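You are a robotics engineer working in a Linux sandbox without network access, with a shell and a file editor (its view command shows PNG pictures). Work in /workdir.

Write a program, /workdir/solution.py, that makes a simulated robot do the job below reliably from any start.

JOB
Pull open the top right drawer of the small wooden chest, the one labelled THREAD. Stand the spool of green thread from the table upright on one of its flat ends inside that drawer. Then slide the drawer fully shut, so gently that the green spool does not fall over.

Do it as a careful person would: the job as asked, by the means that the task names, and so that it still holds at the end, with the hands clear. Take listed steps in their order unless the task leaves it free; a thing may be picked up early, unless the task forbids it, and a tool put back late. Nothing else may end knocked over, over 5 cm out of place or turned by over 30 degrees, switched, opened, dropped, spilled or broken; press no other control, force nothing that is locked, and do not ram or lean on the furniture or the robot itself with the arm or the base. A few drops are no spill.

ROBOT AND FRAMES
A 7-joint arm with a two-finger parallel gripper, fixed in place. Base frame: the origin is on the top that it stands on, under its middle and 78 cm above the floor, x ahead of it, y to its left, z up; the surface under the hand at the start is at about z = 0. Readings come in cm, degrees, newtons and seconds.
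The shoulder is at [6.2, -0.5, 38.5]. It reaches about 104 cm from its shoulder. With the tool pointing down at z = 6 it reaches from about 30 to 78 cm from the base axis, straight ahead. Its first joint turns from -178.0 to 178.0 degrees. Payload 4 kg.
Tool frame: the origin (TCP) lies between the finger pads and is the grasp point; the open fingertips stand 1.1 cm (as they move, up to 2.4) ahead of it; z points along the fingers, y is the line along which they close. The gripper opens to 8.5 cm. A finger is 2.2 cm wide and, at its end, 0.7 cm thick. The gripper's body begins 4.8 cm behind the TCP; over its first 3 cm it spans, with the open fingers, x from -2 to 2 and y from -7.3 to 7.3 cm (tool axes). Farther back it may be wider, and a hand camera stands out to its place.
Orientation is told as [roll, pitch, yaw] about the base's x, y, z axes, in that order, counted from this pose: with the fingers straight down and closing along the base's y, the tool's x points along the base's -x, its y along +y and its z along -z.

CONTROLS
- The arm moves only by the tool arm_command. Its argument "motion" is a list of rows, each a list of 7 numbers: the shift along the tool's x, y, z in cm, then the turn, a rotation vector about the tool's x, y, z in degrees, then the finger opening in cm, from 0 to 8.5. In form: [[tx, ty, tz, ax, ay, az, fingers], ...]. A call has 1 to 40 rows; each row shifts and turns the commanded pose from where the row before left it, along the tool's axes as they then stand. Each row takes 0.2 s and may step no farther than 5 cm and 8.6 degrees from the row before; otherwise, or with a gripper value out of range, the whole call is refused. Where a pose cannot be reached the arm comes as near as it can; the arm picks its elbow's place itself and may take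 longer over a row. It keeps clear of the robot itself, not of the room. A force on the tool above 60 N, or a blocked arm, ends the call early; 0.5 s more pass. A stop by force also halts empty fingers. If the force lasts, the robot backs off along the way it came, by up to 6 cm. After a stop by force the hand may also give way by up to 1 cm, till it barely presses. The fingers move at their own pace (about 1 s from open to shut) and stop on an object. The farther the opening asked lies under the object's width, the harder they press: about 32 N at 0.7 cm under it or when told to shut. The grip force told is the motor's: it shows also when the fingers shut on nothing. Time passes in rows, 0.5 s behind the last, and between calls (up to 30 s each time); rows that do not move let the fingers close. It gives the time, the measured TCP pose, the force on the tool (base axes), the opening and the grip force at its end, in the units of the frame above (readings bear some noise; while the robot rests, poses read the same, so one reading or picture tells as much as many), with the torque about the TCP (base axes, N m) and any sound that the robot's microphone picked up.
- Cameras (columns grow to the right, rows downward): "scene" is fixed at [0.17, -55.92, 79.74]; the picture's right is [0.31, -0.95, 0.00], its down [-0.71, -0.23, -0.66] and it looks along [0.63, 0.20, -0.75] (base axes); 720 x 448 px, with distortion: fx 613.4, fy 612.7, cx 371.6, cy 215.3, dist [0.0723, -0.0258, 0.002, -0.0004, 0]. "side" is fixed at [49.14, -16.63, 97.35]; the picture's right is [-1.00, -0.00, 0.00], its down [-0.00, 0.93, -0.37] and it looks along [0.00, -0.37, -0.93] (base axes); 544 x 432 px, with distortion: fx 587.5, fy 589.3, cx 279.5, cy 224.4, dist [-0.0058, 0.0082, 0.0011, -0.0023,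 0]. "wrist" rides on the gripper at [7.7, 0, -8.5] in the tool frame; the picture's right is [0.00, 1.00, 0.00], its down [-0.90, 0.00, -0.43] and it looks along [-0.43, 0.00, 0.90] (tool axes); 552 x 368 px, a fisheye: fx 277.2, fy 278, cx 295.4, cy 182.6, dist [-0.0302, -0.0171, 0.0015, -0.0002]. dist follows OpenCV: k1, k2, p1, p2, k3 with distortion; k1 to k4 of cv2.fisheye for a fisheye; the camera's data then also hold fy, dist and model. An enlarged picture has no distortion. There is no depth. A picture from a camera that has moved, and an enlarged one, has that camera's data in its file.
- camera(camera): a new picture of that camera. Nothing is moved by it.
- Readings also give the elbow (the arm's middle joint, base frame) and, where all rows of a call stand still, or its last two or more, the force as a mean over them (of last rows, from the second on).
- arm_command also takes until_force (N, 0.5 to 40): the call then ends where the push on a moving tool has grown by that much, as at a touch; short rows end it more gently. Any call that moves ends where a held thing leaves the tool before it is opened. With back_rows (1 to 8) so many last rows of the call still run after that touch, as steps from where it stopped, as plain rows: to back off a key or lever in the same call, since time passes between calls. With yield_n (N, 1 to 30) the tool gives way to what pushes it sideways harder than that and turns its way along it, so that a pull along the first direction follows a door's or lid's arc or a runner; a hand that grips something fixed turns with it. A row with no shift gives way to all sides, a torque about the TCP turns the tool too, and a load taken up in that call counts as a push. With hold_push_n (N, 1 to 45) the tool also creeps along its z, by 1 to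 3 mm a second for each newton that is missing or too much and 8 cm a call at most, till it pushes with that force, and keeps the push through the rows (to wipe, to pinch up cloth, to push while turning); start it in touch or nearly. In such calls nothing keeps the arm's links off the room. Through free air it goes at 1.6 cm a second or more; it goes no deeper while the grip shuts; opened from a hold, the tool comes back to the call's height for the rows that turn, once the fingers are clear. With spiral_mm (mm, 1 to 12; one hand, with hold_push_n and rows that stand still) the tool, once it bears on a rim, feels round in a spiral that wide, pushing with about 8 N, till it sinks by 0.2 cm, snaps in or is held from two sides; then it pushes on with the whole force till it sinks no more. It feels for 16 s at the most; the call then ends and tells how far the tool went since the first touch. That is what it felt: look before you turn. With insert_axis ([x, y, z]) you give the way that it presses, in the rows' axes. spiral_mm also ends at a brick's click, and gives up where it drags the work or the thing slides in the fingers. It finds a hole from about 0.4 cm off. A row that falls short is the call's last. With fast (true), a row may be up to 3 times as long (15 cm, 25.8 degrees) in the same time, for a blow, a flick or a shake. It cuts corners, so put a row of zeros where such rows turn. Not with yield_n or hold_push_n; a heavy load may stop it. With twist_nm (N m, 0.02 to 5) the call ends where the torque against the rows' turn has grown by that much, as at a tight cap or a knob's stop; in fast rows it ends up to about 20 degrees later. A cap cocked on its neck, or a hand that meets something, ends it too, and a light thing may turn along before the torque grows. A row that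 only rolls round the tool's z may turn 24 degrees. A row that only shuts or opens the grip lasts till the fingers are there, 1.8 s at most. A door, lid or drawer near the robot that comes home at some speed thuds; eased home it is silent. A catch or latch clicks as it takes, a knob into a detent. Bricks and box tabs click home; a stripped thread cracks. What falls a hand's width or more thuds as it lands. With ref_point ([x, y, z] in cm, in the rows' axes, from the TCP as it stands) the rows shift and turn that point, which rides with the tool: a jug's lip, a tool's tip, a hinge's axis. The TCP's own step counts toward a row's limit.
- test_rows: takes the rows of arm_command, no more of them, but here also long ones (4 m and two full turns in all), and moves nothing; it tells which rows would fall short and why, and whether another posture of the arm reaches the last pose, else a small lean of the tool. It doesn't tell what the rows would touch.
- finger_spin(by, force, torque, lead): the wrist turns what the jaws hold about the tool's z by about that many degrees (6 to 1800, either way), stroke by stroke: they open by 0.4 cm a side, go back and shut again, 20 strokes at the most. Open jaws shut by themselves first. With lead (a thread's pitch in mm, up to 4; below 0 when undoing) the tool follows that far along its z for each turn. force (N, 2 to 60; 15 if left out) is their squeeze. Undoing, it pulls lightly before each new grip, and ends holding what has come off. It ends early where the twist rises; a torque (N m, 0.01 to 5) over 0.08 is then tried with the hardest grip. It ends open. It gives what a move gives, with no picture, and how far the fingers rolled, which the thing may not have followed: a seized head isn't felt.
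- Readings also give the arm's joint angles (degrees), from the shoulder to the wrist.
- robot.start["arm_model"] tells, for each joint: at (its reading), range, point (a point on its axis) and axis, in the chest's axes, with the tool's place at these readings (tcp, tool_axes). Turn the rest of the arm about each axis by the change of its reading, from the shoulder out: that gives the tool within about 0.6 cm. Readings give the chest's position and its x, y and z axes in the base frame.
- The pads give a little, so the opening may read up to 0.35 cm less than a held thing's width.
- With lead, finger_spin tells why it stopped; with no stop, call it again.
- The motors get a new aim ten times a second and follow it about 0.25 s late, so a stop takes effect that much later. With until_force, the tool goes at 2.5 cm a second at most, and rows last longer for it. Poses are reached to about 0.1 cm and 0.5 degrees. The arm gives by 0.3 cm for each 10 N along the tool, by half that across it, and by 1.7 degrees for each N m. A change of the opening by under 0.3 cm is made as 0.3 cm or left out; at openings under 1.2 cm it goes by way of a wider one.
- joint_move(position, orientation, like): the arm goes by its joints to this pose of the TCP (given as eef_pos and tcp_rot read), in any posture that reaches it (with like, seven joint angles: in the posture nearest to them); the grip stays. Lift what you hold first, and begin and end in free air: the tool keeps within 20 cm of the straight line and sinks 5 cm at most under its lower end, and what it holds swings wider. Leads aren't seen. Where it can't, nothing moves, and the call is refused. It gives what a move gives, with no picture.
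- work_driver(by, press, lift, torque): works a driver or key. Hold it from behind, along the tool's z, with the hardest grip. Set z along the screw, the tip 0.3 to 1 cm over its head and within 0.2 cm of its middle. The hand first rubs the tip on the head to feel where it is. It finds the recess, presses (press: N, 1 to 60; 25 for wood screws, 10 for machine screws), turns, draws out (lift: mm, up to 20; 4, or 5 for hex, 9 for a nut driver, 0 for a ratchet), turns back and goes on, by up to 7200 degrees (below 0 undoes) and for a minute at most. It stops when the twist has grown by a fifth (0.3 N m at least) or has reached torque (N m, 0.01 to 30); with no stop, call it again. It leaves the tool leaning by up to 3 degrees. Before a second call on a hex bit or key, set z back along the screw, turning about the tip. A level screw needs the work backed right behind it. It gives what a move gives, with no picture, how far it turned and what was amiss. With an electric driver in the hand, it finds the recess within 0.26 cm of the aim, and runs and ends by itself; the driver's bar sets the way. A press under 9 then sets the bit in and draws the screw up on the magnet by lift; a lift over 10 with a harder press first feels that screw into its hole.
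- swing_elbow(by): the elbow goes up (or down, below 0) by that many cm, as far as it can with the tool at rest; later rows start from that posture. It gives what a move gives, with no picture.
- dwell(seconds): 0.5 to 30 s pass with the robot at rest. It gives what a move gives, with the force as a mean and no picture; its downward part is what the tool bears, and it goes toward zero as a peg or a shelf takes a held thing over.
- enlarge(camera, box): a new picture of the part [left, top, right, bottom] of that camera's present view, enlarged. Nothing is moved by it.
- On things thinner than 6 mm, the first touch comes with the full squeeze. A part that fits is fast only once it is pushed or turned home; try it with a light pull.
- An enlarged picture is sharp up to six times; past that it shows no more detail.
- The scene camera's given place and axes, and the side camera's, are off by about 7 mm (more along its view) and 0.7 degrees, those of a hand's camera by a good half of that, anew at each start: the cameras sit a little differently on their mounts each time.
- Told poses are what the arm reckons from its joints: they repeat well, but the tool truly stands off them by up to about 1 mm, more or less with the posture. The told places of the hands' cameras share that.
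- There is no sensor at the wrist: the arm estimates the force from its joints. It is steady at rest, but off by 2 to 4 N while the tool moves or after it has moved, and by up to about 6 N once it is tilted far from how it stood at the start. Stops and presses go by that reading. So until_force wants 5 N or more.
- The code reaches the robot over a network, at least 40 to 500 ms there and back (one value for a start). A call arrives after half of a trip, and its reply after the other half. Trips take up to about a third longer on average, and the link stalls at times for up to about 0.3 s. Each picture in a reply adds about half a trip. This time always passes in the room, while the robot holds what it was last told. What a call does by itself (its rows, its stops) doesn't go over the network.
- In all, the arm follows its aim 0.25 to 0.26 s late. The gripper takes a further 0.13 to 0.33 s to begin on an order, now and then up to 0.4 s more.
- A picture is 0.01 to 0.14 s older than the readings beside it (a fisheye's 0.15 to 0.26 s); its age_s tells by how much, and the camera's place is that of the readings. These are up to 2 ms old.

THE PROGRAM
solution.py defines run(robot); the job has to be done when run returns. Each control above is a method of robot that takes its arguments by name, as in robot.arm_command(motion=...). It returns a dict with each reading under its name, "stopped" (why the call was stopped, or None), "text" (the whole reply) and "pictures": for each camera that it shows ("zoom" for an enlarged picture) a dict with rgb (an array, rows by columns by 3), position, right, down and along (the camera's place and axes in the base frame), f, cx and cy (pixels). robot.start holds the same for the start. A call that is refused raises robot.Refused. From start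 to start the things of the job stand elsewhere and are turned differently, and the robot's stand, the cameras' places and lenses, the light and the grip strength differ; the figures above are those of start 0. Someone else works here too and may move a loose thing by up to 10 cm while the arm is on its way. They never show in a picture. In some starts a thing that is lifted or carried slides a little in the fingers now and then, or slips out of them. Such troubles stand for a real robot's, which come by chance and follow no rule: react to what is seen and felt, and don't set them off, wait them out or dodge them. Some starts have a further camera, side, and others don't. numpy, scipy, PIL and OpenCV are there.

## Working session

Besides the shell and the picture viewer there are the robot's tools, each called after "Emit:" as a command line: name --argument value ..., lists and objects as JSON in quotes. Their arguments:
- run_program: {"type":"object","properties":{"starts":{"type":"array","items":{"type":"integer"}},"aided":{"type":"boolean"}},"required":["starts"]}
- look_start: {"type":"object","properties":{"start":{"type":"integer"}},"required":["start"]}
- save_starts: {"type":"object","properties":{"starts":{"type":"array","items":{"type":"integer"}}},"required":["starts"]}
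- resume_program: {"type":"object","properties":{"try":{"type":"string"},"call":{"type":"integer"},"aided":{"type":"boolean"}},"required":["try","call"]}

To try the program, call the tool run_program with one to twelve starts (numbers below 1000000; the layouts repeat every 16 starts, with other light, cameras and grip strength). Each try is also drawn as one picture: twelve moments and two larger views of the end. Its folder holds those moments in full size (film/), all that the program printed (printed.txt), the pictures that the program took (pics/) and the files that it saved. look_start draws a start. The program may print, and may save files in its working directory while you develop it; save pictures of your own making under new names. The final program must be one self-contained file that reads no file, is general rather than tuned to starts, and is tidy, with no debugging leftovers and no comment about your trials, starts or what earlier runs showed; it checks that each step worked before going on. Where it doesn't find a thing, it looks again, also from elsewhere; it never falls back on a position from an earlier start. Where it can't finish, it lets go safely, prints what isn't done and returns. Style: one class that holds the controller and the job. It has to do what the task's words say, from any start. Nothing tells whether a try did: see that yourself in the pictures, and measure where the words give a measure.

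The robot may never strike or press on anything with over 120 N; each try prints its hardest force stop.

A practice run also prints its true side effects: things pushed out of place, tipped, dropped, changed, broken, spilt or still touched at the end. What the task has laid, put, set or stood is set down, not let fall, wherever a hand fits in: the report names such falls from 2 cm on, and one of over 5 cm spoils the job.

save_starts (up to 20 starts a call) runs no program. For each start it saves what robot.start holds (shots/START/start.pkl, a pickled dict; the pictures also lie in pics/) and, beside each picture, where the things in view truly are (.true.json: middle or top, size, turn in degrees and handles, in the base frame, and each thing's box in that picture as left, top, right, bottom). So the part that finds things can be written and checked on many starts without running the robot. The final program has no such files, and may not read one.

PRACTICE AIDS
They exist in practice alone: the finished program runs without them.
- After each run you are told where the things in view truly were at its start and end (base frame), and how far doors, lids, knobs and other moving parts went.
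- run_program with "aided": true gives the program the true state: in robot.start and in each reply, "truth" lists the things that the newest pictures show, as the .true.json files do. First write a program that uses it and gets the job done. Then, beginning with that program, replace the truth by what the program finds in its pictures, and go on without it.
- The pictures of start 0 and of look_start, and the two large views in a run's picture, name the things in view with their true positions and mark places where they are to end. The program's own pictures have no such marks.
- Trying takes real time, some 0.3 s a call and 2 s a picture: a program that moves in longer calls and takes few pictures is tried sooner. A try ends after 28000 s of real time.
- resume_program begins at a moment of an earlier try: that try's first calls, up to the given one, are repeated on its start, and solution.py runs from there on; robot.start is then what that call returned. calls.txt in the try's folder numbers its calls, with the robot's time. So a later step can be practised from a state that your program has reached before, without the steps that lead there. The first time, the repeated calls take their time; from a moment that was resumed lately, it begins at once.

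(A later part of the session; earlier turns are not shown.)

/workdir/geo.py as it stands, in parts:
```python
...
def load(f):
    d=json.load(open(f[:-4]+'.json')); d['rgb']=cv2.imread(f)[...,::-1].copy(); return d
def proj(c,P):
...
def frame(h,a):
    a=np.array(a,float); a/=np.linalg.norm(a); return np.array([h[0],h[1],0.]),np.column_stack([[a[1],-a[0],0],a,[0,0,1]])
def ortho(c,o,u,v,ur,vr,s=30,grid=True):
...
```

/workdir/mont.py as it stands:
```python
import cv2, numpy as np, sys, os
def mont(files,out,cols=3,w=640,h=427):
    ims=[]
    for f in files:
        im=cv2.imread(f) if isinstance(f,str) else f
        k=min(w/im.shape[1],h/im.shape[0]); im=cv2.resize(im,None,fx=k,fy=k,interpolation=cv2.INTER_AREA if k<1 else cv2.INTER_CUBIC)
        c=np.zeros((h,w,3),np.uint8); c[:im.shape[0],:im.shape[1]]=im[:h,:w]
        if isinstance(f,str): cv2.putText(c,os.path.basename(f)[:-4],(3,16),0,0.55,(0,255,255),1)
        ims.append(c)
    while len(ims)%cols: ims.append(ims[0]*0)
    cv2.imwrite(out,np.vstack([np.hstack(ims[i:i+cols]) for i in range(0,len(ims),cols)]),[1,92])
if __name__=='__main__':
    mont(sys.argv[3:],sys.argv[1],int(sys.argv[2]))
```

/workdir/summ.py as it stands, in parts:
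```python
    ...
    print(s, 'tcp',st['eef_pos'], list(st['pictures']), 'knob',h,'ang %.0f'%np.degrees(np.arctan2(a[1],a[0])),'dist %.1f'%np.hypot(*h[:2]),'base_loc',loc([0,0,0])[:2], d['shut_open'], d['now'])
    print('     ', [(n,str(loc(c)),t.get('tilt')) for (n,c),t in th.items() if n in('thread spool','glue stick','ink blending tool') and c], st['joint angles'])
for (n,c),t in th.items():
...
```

```bash
cd /workdir/runs/004_start11; sed -e 's/mean force.*wrist_torque/T/; s/tcp_rot/rot/; s/gripper_width/w/; s/finger_force/ff/; s/joint angles/q/; s/eef_pos/p/' printed.txt | cut -c1-260 | sed -n 1,34p; ls pics | grep png | tr '\n' ' '; cd pics; python3 /workdir/mont.py /workdir/view/m.jpg 4 $(ls *_wrist.png | sed -n 2,21p)
```

```text
-- {} time: 6.6 | p: [10.83, -47.61, 24.64] | rot: [0.2, 47.1, 80.0] | force: [-0.7, -0.3, -0.3] | T: [0.11, -0.1, -0.13] | w: 8.53 | ff: 0.1 | q: [-47.4, 28.6, 31.2, 139.5, -16.1, -27.6, -13.0] |  None
-- {} time: 8.7 | p: [20.33, -52.98, 23.61] | rot: [-0.3, 46.9, 55.2] | force: [1.2, 0.2, -0.5] | T: [-0.03, 0.27, -0.39] | w: 8.53 | ff: 0.1 | q: [-10.3, 60.7, 71.6, 109.3, -35.4, 22.0, -39.3] |  None
-- {} time: 10.5 | p: [22.91, -58.61, 26.53] | rot: [0.2, 41.8, 44.9] | force: [0.8, -0.3, 0.2] | T: [0.21, 0.19, -0.43] | w: 8.53 | ff: 0.1 | q: [-19.1, 65.4, 76.9, 84.9, -32.3, 49.2, -50.6] |  None
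-- {} time: 12.2 | p: [26.86, -58.93, 21.63] | rot: [-0.1, 50.1, 45.1] | force: [0.7, 0.3, 0.2] | T: [0.05, -0.03, -0.29] | w: 8.53 | ff: 0.0 | q: [-14.4, 77.1, 78.5, 82.2, -32.5, 47.3, -61.2] |  None
-- {} time: 14.4 | p: [30.95, -67.69, 23.46] | rot: [-0.4, 47.4, 25.7] | force: [1.8, 0.0, -0.2] | wrist_torque: [0.04, 0.35, -0.24] | w: 8.53 | ff: 0.0 | q: [-50.1, 84.3, 82.6, 2.0, -34.8, 102.2, -94.2] |  None
-- {} time: 17.5 | p: [14.84, -66.79, 20.56] | rot: [-0.4, 40.0, 44.8] | force: [1.1, -0.3, -0.1] | T: [0.26, 0.09, -0.42] | w: 8.53 | ff: 0.1 | q: [-35.5, 69.2, 69.4, 79.3, -38.7, 41.4, -42.0] |  None
-- {} time: 19.4 | p: [7.43, -74.15, 14.56] | rot: [0.2, 44.8, 45.3] | force: [0.4, 0.3, 0.1] | T: [0.01, 0.02, -0.27] | w: 4.52 | ff: 0.0 | q: [-46.9, 78.5, 66.9, 69.8, -40.4, 34.5, -42.5] |  None
-- {} time: 22.1 | p: [4.8, -76.7, 11.03] | rot: [0.2, 44.8, 45.3] | force: [2.2, 1.5, 0.4] | T: [0.13, 0.36, -0.27] | w: 4.52 | ff: 0.0 | q: [-52.3, 82.6, 65.6, 63.7, -41.0, 33.5, -43.4] |  None
-- {'yield_n': 5} time: 23.7 | p: [4.85, -76.76, 11.07] | rot: [0.1, 44.9, 44.8] | force: [2.0, 0.9, -0.3] | T: [-0.09, 0.27, -0.48] | w: 1.81 | ff: 23.2 | q: [-52.2, 82.8, 65.9, 63.3, -40.9, 34.0, -44.1] |  None
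-- {'yield_n': 8} time: 28.1 | p: [11.82, -69.81, 11.07] | rot: [-0.5, 44.9, 44.4] | force: [-0.7, -3.7, 0.2] | T: [-0.08, -0.06, -0.26] | w: 1.81 | ff: 23.5 | q: [-39.4, 80.5, 65.7, 76.8, -41.1, 31.0, -47.1] |  None
-- {} time: 30.2 | p: [11.83, -69.81, 11.07] | rot: [-0.5, 44.8, 44.4] | force: [0.5, 0.9, 0.3] | T: [-0.07, -0.06, -0.18] | w: 4.56 | ff: 0.1 | q: [-39.4, 80.5, 65.7, 76.8, -41.1, 31.1, -47.1] |  None
-- {} time: 32.8 | p: [14.43, -67.06, 17.54] | rot: [-0.7, 44.8, 44.4] | force: [1.7, 0.0, 0.0] | T: [0.14, 0.25, -0.57] | w: 4.56 | ff: 0.0 | q: [-33.7, 73.9, 68.9, 81.5, -38.0, 34.9, -46.6] |  None
-- {} time: 34.6 | p: [15.26, -57.93, 21.53] | rot: [-0.3, 41.9, 65.0] | force: [0.8, 0.3, 0.3] | T: [0.12, 0.02, -0.26] | w: 4.56 | ff: 0.1 | q: [-33.2, 47.8, 50.2, 110.6, -34.3, 5.6, -18.7] |  None
-- {} time: 37.2 | p: [2.22, -59.09, 18.65] | rot: [0.0, 20.0, 114.8] | force: [0.7, 0.0, 1.4] | T: [0.29, 0.03, 0.14] | w: 5.52 | ff: 0.1 | q: [-108.7, 42.8, -14.8, 93.0, -2.1, 28.4, 35.7] |  None
-- {} time: 39.1 | p: [3.7, -62.25, 9.25] | rot: [0.0, 19.9, 115.3] | force: [1.0, -1.7, 0.4] | T: [0.46, 0.09, -0.14] | w: 5.56 | ff: 0.0 | q: [-105.1, 55.0, -13.0, 88.1, -1.4, 20.9, 35.6] |  None
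-- {} time: 41.6 | p: [4.6, -64.13, 3.55] | rot: [0.0, 19.9, 114.8] | force: [-0.1, -0.4, 1.2] | T: [0.14, 0.0, -0.05] | w: 5.52 | ff: 0.1 | q: [-102.9, 62.5, -11.8, 83.5, -1.4, 17.7, 35.0] |  None
-- {} time: 43.5 | p: [4.6, -64.14, 3.59] | rot: [0.0, 19.9, 114.8] | force: [0.0, -0.4, 1.5] | T: [0.14, 0.0, -0.06] | w: 2.72 | ff: 23.7 | q: [-102.9, 62.5, -11.8, 83.5, -1.4, 17.7, 35.0] |  None
-- {} time: 45.5 | p: [4.58, -64.07, 5.12] | rot: [0.0, 19.9, 114.8] | force: [0.1, 0.4, -0.2] | T: [0.02, -0.01, -0.27] | w: 2.72 | ff: 23.4 | q: [-102.9, 60.7, -11.8, 84.0, -1.5, 19.0, 34.8] |  None
-- {} time: 48.4 | p: [4.51, -64.04, 18.64] | rot: [0.1, 20.1, 115.3] | force: [0.2, -1.3, 0.1] | T: [0.36, 0.05, -0.06] | w: 2.72 | ff: 23.8 | q: [-103.3, 47.1, -12.2, 82.7, -2.4, 33.6, 33.3] |  None
-- {} time: 51.4 | p: [6.31, -75.41, 18.76] | rot: [0.0, 20.0, 65.0] | force: [1.3, -0.3, 1.4] | T: [0.24, 0.23, -0.13] | w: 2.72 | ff: 24.0 | q: [-79.2, 61.1, 18.4, 50.8, -8.2, 51.8, -25.0] |  None
-- {} time: 53.9 | p: [6.28, -75.38, 12.18] | rot: [0.0, 19.9, 65.0] | force: [-0.1, 0.1, 1.4] | T: [0.23, -0.04, -0.13] | w: 2.72 | ff: 24.0 | q: [-79.2, 65.7, 18.0, 53.3, -9.0, 44.8, -25.3] |  None
-- {'until_force': 6} time: 56.7 | p: [6.22, -75.38, 11.3] | rot: [-0.1, 20.0, 65.0] | force: [1.4, 0.9, 2.0] | wrist_torque: [-0.02, 0.16, -0.26] | w: 2.72 | ff: 23.8 | q: [-79.2, 66.4, 17.9, 53.5, -9.1, 43.9, -25.3] |  stopped in row 10: the force on the too
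-- {} time: 58.3 | p: [6.22, -75.37, 11.28] | rot: [0.0, 19.9, 65.0] | force: [1.4, 1.1, 1.4] | T: [0.0, 0.18, -0.26] | w: 4.48 | ff: 0.1 | q: [-79.2, 66.5, 17.9, 53.4, -9.1, 44.0, -25.3] |  None
-- {} time: 60.8 | p: [6.28, -75.32, 17.32] | rot: [0.0, 19.9, 65.0] | force: [0.3, -1.2, -0.2] | T: [0.16, 0.06, -0.22] | w: 4.48 | ff: 0.2 | q: [-79.1, 61.8, 18.5, 52.0, -8.6, 49.9, -24.9] |  None
-- {} time: 62.9 | p: [16.22, -65.36, 18.52] | rot: [-0.4, 45.0, 44.6] | force: [1.8, 0.4, -1.1] | T: [-0.08, 0.12, -0.21] | w: 4.48 | ff: 0.2 | q: [-36.1, 64.3, 52.7, 82.9, -5.2, 31.0, -71.5] |  None
-- {} time: 64.4 | p: [14.48, -67.11, 14.65] | rot: [0.2, 45.2, 45.1] | force: [1.9, 0.7, -0.3] | T: [-0.01, 0.27, -0.37] | w: 4.48 | ff: 0.2 | q: [-39.5, 68.9, 51.3, 80.6, -6.2, 28.2, -71.7] |  None
-- {} time: 67.2 | p: [11.75, -69.79, 10.96] | rot: [-0.2, 44.8, 44.8] | force: [1.0, 0.1, 1.1] | T: [0.37, 0.25, -0.1] | w: 4.48 | ff: 0.1 | q: [-45.0, 73.0, 49.3, 76.5, -7.2, 25.7, -70.9] |  None
-- {'yield_n': 5} time: 68.8 | p: [11.8, -69.81, 10.99] | rot: [-0.2, 44.8, 44.8] | force: [1.8, -1.0, 1.2] | T: [0.25, 0.24, -0.22] | w: 1.81 | ff: 23.9 | q: [-45.0, 73.0, 49.3, 76.4, -7.2, 25.7, -70.9] |  None
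-- {'yield_n': 8} time: 74.3 | p: [5.57, -76.04, 10.99] | rot: [0.0, 44.6, 45.0] | force: [5.1, 3.4, 0.4] | T: [0.34, 0.22, -0.19] | w: 1.81 | ff: 24.3 | q: [-56.6, 75.0, 46.7, 64.8, -6.6, 28.2, -65.4] |  None
-- {'until_force': 10} time: 77.5 | p: [4.83, -76.8, 10.99] | rot: [0.2, 44.4, 45.0] | force: [2.5, 0.2, -0.7] | wrist_torque: [0.09, 0.32, -0.09] | w: 1.81 | ff: 24.3 | q: [-58.1, 75.4, 46.3, 62.8, -6.6, 29.0, -64.6] |  stopped in row 12: the force on the too
-- {} time: 79.2 | p: [4.83, -76.8, 10.99] | rot: [0.2, 44.4, 45.0] | force: [1.7, 0.4, -0.4] | T: [0.21, 0.34, -0.11] | w: 4.56 | ff: 0.1 | q: [-58.1, 75.4, 46.3, 62.8, -6.6, 29.0, -64.6] |  None
-- {} time: 81.8 | p: [7.34, -74.35, 17.49] | rot: [0.2, 44.5, 45.0] | force: [2.5, 1.0, 0.0] | T: [0.05, 0.26, -0.37] | w: 4.52 | ff: 0.1 | q: [-53.2, 67.8, 47.8, 68.7, -5.5, 31.8, -63.3] |  None
-- {} time: 83.8 | p: [16.15, -65.29, 18.58] | rot: [0.2, 44.9, 45.3] | force: [0.5, 0.2, -0.7] | T: [0.1, 0.03, -0.23] | w: 4.52 | ff: 0.0 | q: [-36.0, 64.3, 52.9, 82.8, -5.5, 31.3, -70.8] |  None
-- {} time: 86.3 | p: [8.24, -57.2, 21.96] | rot: [-0.1, 0.2, 12.5] | force: [0.8, -0.4, 1.1] | T: [0.27, 0.19, -0.01] | w: 8.53 | ff: 0.1 | q: [-70.5, 47.8, 33.6, 75.2, -26.8, 64.8, -60.8] |  None
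000_scene.png 000_side.png 000_wrist.png 004_wrist.png 006_wrist.png 009_wrist.png 011_wrist.png 013_wrist.png 016_wrist.png 018_wrist.png 023_wrist.png 028_wrist.png 031_wrist.png 033_wrist.png 035_wrist.png 038_wrist.png 040_wrist.png 042_wrist.png 043_scene.png 044_side.png 046_wrist.png 049_wrist.png 051_wrist.png 053_wrist.png 056_wrist.png 058_wrist.png 060_wrist.png 066_wrist.png 068_wrist.png 073_wrist.png 077_zoom.png 080_zoom.png 084_zoom.png 
```

View /workdir/view/m.jpg

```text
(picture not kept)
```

```bash
cd /workdir; python3 - <<'E'
from geo import *
from scipy.spatial.transform import Rotation as Ro
R0=np.diag([-1.,1,-1]); ims=[]
for k,ax in ((1,1),(2,0),(3,0)):
    r=pickle.load(open(f'runs/004_start11/r{k:02d}.pkl','rb')) if 0 else None
import glob
zs=[r for r in (pickle.load(open(f,'rb')) for f in sorted(glob.glob('runs/004_start11/r*.pkl'))) if 'zoom' in r['pictures']]
print(zs[0].keys())
poses=[([8.24,-57.2,21.97],[-0.1,0.2,12.6]),([8.1,-57.18,21.92],[0,0.2,102.8]),([8.12,-57.2,21.98],[-0.1,-0.2,102.8])]
for r,(p,e),ax in zip(zs,poses,(1,0,0)):
    R=Ro.from_euler('xyz',e,degrees=True).as_matrix()@R0; c=r['pictures']['zoom']
    print(R.T@(c['position']-np.array(p)))
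    ims.append(ortho(c,np.array(p),R[:,ax],R[:,2],(-12,12),(-26,4),26))
cv2.imwrite('view/m.jpg',np.hstack(ims),[1,92])
E
```

```text
dict_keys(['stopped', 'text', '1.13 times; it has an f, cx and cy of its own', 'truth', 'pictures'])
[-40.09   0.07 -49.21]
[  0.2  -40.4  -49.12]
[ -0.16 -40.47 -48.99]
```

View /workdir/view/m.jpg

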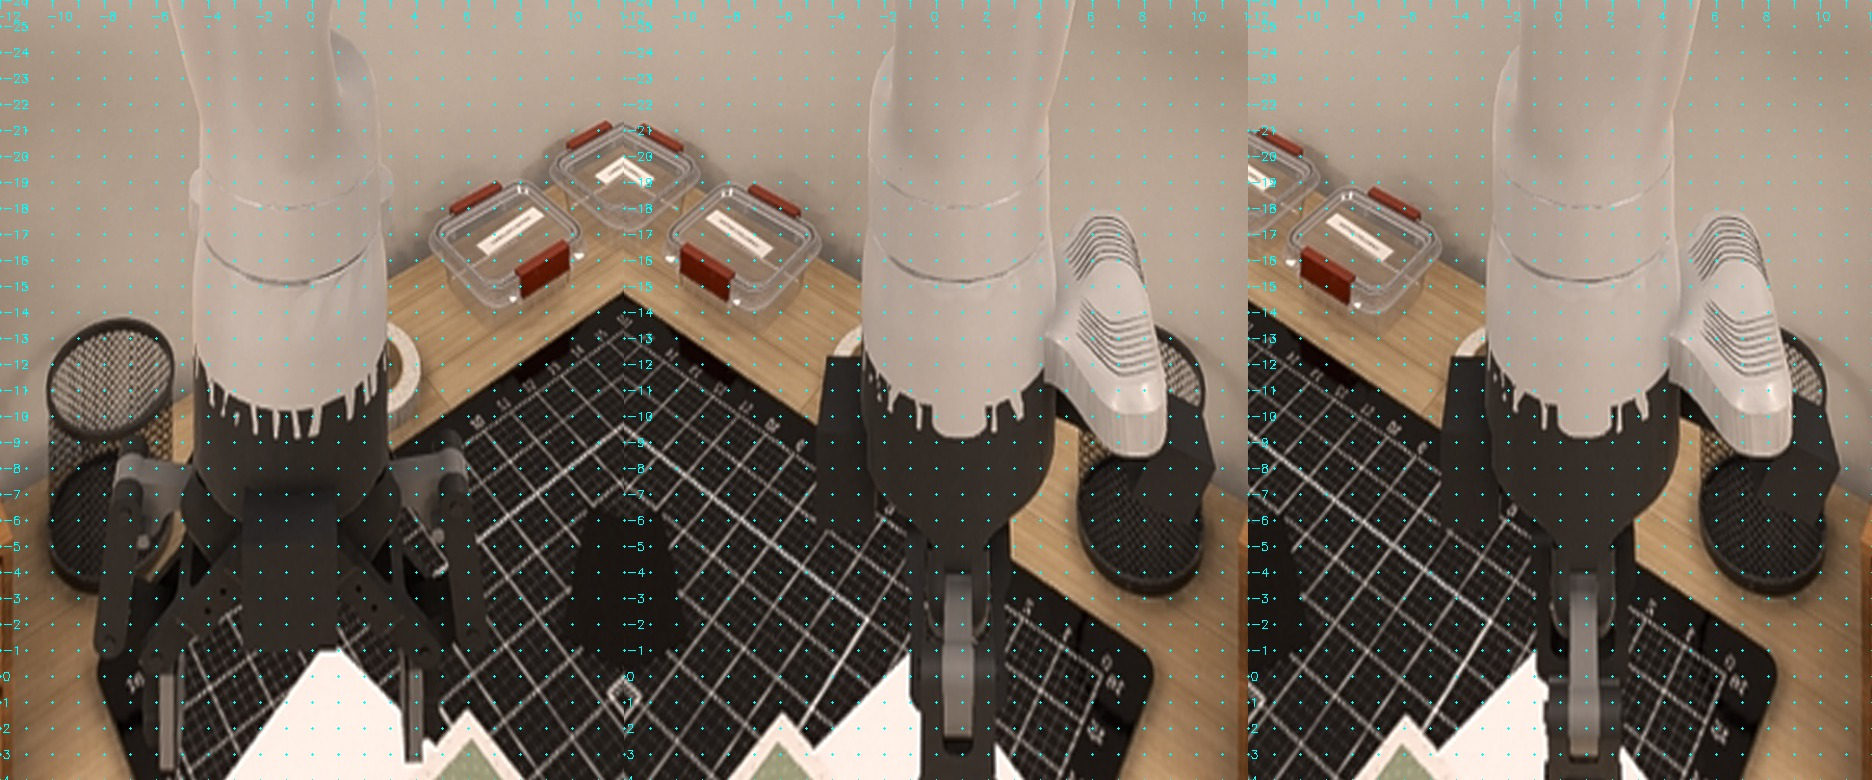

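```bash
cd /workdir; cat > ba.py <<'E'
from geo import *
from scipy.spatial.transform import Rotation as Ro
from scipy.optimize import least_squares
o,C=frame([3.9,-77.7],[1,1,0]); d='runs/004_start11/pics/'
def labels(c,y=-2.5,zt=12.1):
    out=[]; s=12
    for i in range(3):
      for k in range(2):
        cx,cz=12.8*i,zt-6.6*k
        im=ortho(c,o+C[:,1]*y,C[:,0],C[:,2],(cx-4,cx+4),(cz-2,cz+2),s,False).astype(np.float32)
        if im.max(2).min()<5: continue
        q=np.median(im[...,0]/(im[...,2]+1)); w=(im[...,0]-q*im[...,2])/np.median(im[...,2])
        w=np.clip(w,0,0.6*np.percentile(w,95))
        f=cv2.blur(w,(61,15),borderType=cv2.BORDER_CONSTANT); f=cv2.GaussianBlur(f,(0,0),2); v,u=np.unravel_index(f.argmax(),f.shape)
        try:
            u=u+0.5*(f[v,u-1]-f[v,u+1])/(f[v,u-1]-2*f[v,u]+f[v,u+1]); iu=int(round(u)); v=v+0.5*(f[v-1,iu]-f[v+1,iu])/(f[v-1,iu]-2*f[v,iu]+f[v+1,iu])
        except IndexError: continue
        out.append((i,k,proj(c,o+C@[cx-4+u/s,y,cz-2+v/s])))
    return out
cams=[load(d+f'{n:03d}_wrist.png') for n in (4,6,9,11,13,16,18,73)]
obs=[labels(c) for c in cams]
def fix(c,m):
    A=np.array([c['right'],c['down'],c['along']]); B=Ro.from_rotvec(np.radians(m[3:])).as_matrix()@A
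    return dict(c,position=c['position']+m[:3]@A,right=B[0],down=B[1],along=B[2])
def res(x,show=False):
    r=[]
    for c,ob in zip(cams,obs):
        e=[proj(fix(c,x[5:]),o+C@[x[0]+i*x[3],x[1],x[2]-k*x[4]])-uv for i,k,uv in ob]; r+=e
        if show: print([(i,k) for i,k,_ in ob],np.array(e).T.tolist() and np.round(np.array(e).ravel(),1))
    return np.r_[np.ravel(r)/0.4,x[5:8]/0.3,x[8:]/0.3]
s=least_squares(res,[0,-2.5,12.1,12.8,6.6,0,0,0,0,0,0],loss='soft_l1'); print(s.x, np.sqrt(np.diag(np.linalg.inv(s.jac.T@s.jac)))); res(s.x,True)
m=s.x[5:]
c=fix(load(d+'023_wrist.png'),m); c2=fix(load(d+'028_wrist.png'),m); c3=fix(load(d+'042_wrist.png'),m); c4=fix(load(d+'073_wrist.png'),m); c5=fix(load(d+'044_side.png'),m*0)
a=[ortho(k,o+[0,0,13.1],C[:,0],C[:,1],(10,-10),(-6,13),30) for k in (c,c2,c3)]
b=[ortho(c,o+[0,0,9.7],C[:,0],C[:,1],(10,-10),(-6,13),30),ortho(c4,o+[0,0,13.8],C[:,0],C[:,1],(35,-10),(-22,2),30*20/45),ortho(c5,o+[0,0,13.8],C[:,0],C[:,1],(35,-10),(-22,2),30*20/45)]
from mont import mont
mont(a+b,'view/m.jpg',3,600,570)
E
python3 ba.py
```

```text
[ 0.04 -1.67 11.73 12.98  6.63 -0.23  0.15 -0.53  0.19  0.09  0.01] [0.08 0.05 0.24 0.05 0.04 0.11 0.1  0.25 0.12 0.1  0.06]
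[(0, 0), (0, 1), (1, 1), (2, 1)] [-0.2  0.2 -0.   0.  -0.2 -0.1 -0.3 -0.1]
[(0, 0), (0, 1), (1, 0), (1, 1), (2, 0), (2, 1)] [ 0.2  0.1  0.5 -0.   0.  -0.1  0.1 -0.2 -0.  -0.1 -0.1 -0.2]
[(0, 0), (0, 1), (1, 0), (1, 1), (2, 0), (2, 1)] [ 0.4  0.   0.4 -0.1  0.3  0.   0.3 -0.1  0.1 -0.   0.2 -0. ]
[(0, 0), (0, 1), (1, 0), (1, 1), (2, 0), (2, 1)] [-0.2  0.1 -0.  -0.1 -0.4  0.1 -0.2  0.  -0.5  0.1 -0.4  0.2]
[(0, 0), (0, 1), (1, 0), (1, 1), (2, 0), (2, 1)] [-0.1  0.2 -0.   0.1 -0.2  0.  -0.1 -0.  -0.3 -0.1 -0.3 -0. ]
[(0, 0), (0, 1), (1, 0), (1, 1), (2, 0), (2, 1)] [-0.3 -0.2 -0.   0.3  0.5 -0.1 -0.7  0.3  0.6 -0.1  0.9  0.3]
[(0, 0), (0, 1), (1, 0), (1, 1), (2, 1)] [-2.5 -0.3 18.4  5.3  5.2 -0.1 -1.   7.3 -4.5  5.9]
[(0, 0), (0, 1), (1, 0), (1, 1), (2, 0), (2, 1)] [-0.1 -0.1  0.  -0.1  0.2 -0.2  0.4 -0.2  0.2 -0.2  0.4 -0. ]
```

View /workdir/view/m.jpg

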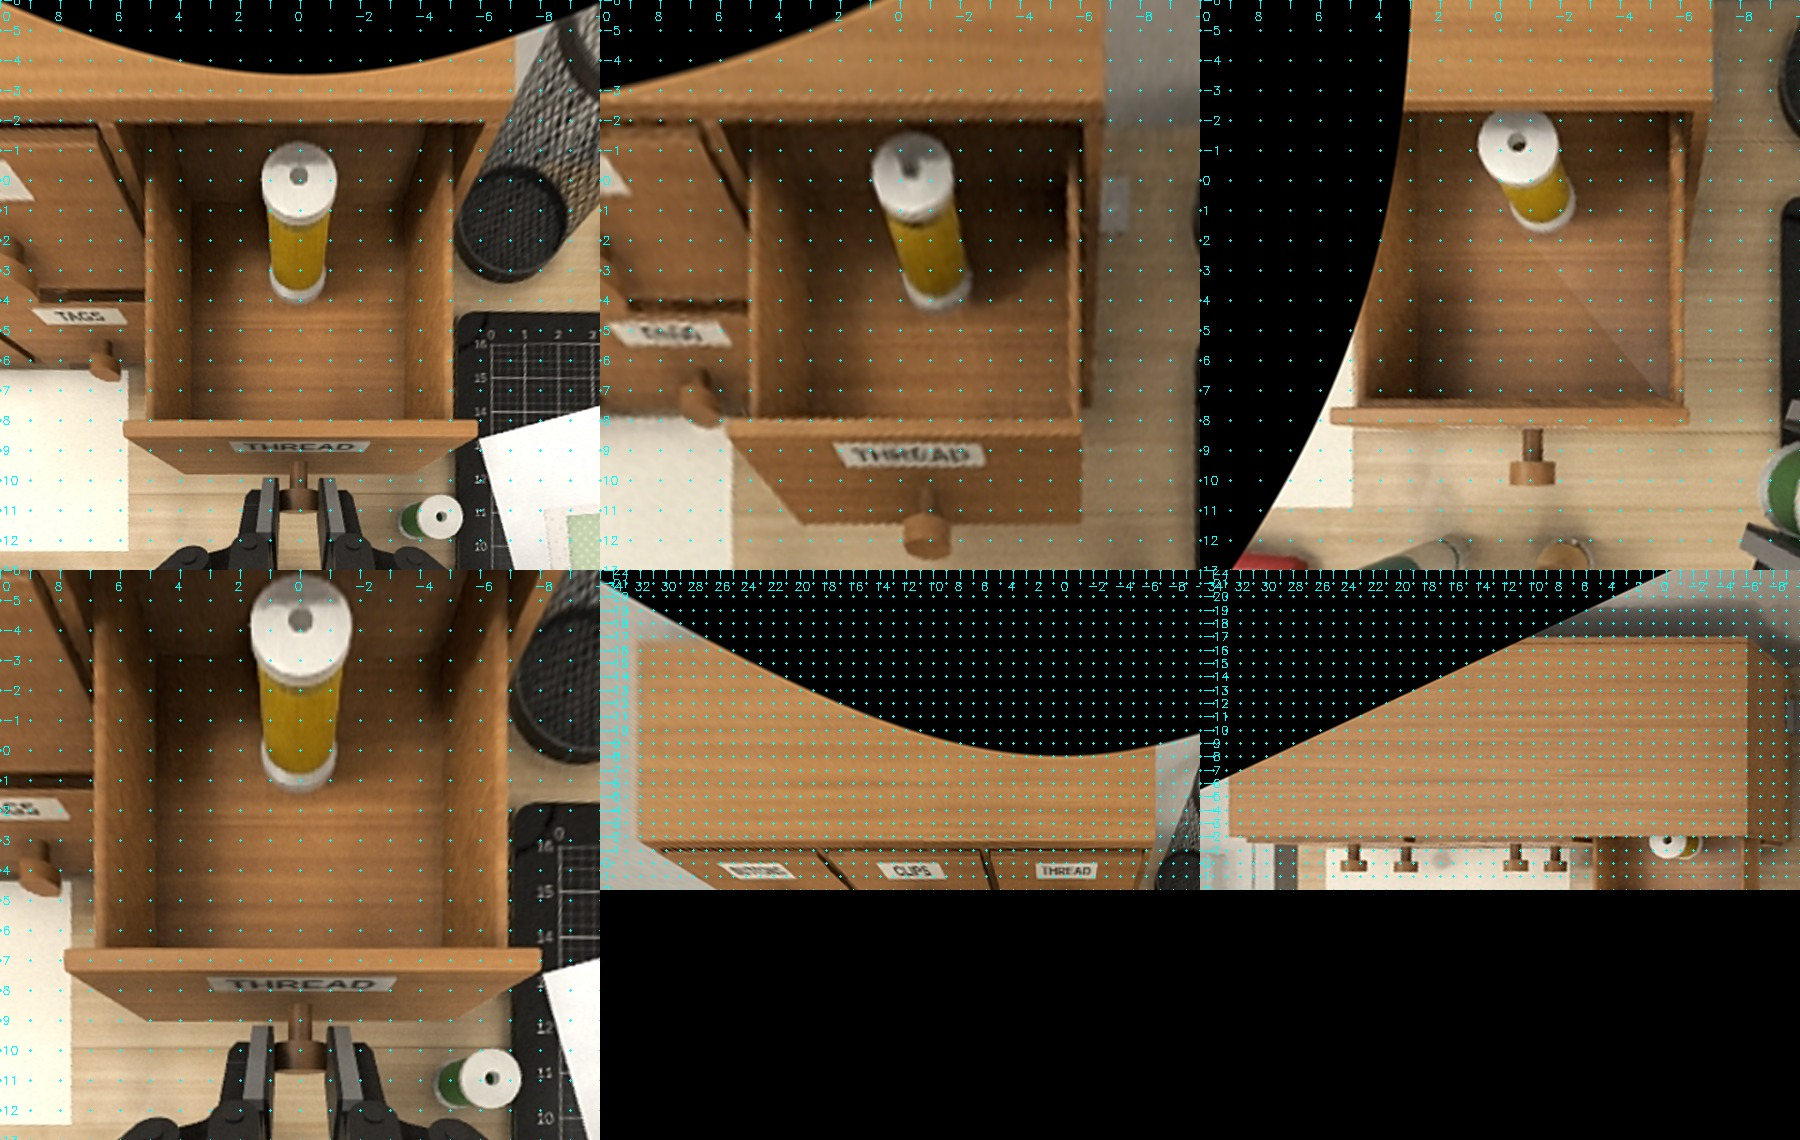

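```bash
cd /workdir; cat >> geo.py <<'E'
import glob
def truth(s):
    st=pickle.load(open(f'shots/{s}/start.pkl','rb')); th={}
    for c in st['pictures']:
        for t in json.load(open(f'shots/{s}/pics/000_{c}.true.json'))['things']:
            th.setdefault((t['name'],tuple(t.get('centre',[]))),{}).update(t)
    d=[t for (n,c),t in th.items() if n=='thread drawer' and 'handles' in t][0]
    o,C=frame(d['handles'][0],d['axis'])
    sp=min((np.array(c) for (n,c) in th if n=='thread spool'),key=lambda p:np.linalg.norm(p-o))
    return st,o,C,sp
E
python3 - <<'E'
from geo import *
for s in range(16):
    st,o,C,sp=truth(s); line=f'{s:2d}'
    for cam in st['pictures']:
        c=st['pictures'][cam]; im=c['rgb'].astype(float)+2
        lum=im.min(2); m=(lum>np.percentile(lum,90))&(im.max(2)<250); 
        sat=np.log(im[...,0]/im[...,2]); 
        def at(P):
            uv=proj(c,o+np.array(P)@C.T).round().astype(int); ok=(uv>=0).all(1)&(uv[:,0]<im.shape[1])&(uv[:,1]<im.shape[0])
            if ok.sum()<3: return '    -    '
            v=np.median(im[uv[ok,1],uv[ok,0]],0); return '%.2f,%.2f'%(np.log(v[0]/v[1]),np.log(v[1]/v[2]))
        g=lambda xs,ys,z:[[x,y,z] for x in xs for y in ys]
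        if cam!='wrist' or s%4==0: line+=f' | {cam} top '+at(g(range(-4,30,2),range(-15,-3,2),13.8))+' tab '+at(g(range(-9,9,2),range(2,12,2),0))+' pap '+at(g(range(18,28,2),range(4,10,2),0))
    print(line)
E
```

```text
 0 | scene top 0.29,0.39 tab 0.14,0.21 pap 0.04,0.09 | wrist top 0.00,0.41 tab 0.13,0.24 pap -0.00,0.00 | side top 0.37,0.50 tab 0.20,0.27 pap 0.06,0.09
 1 | scene top 0.36,0.48 tab 0.18,0.25 pap 0.07,0.07 | side top 0.37,0.47 tab 0.18,0.23 pap     -    
 2 | scene top 0.36,0.53 tab 0.17,0.30 pap 0.05,0.10 | side top 0.34,0.41 tab 0.18,0.26 pap 0.08,0.12
 3 | scene top 0.25,0.43 tab 0.08,0.19 pap -0.05,0.01 | side top 0.29,0.36 tab 0.15,0.20 pap 0.04,0.04
 4 | scene top 0.31,0.47 tab 0.12,0.22 pap 0.00,0.05 | wrist top 0.00,0.51 tab 0.15,0.22 pap 0.03,0.05 | side top 0.30,0.43 tab 0.12,0.21 pap 0.01,0.04
 5 | scene top 0.37,0.51 tab 0.18,0.25 pap 0.03,0.08 | side top 0.27,0.34 tab 0.13,0.17 pap 0.02,0.05
 6 | scene top 0.34,0.48 tab 0.15,0.24 pap 0.04,0.07 | side top 0.25,0.31 tab 0.11,0.19 pap 0.01,0.04
 7 | scene top 0.33,0.48 tab 0.17,0.24 pap 0.01,0.03 | side top 0.28,0.36 tab 0.12,0.17 pap -0.02,0.00
 8 | scene top 0.36,0.53 tab 0.20,0.30 pap 0.07,0.09 | wrist top 0.07,0.07 tab 0.12,0.21 pap 0.00,0.02 | side top 0.31,0.45 tab 0.15,0.23 pap 0.05,0.08
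 9 | scene top 0.31,0.44 tab 0.15,0.20 pap 0.00,0.01 | side top 0.33,0.41 tab 0.15,0.18 pap 0.01,0.02
10 | scene top 0.34,0.49 tab 0.16,0.25 pap 0.02,0.05 | side top 0.30,0.40 tab 0.12,0.19 pap     -    
11 | scene top 0.41,0.54 tab 0.22,0.30 pap 0.06,0.10 | side top 0.30,0.39 tab 0.15,0.24 pap 0.05,0.09
12 | scene top 0.31,0.47 tab 0.13,0.21 pap     -     | wrist top 0.31,0.42 tab 0.13,0.19 pap 0.00,0.00 | side top 0.27,0.35 tab 0.12,0.18 pap 0.02,0.04
13 | scene top 0.29,0.45 tab 0.12,0.21 pap     -     | side top 0.27,0.38 tab 0.10,0.15 pap 0.01,0.02
14 | scene top 0.31,0.44 tab 0.11,0.20 pap     -     | side top 0.30,0.42 tab 0.13,0.20 pap 0.02,0.04
15 | scene top 0.37,0.52 tab 0.18,0.30 pap 0.07,0.11 | side top 0.36,0.48 tab 0.16,0.28 pap 0.06,0.10
```

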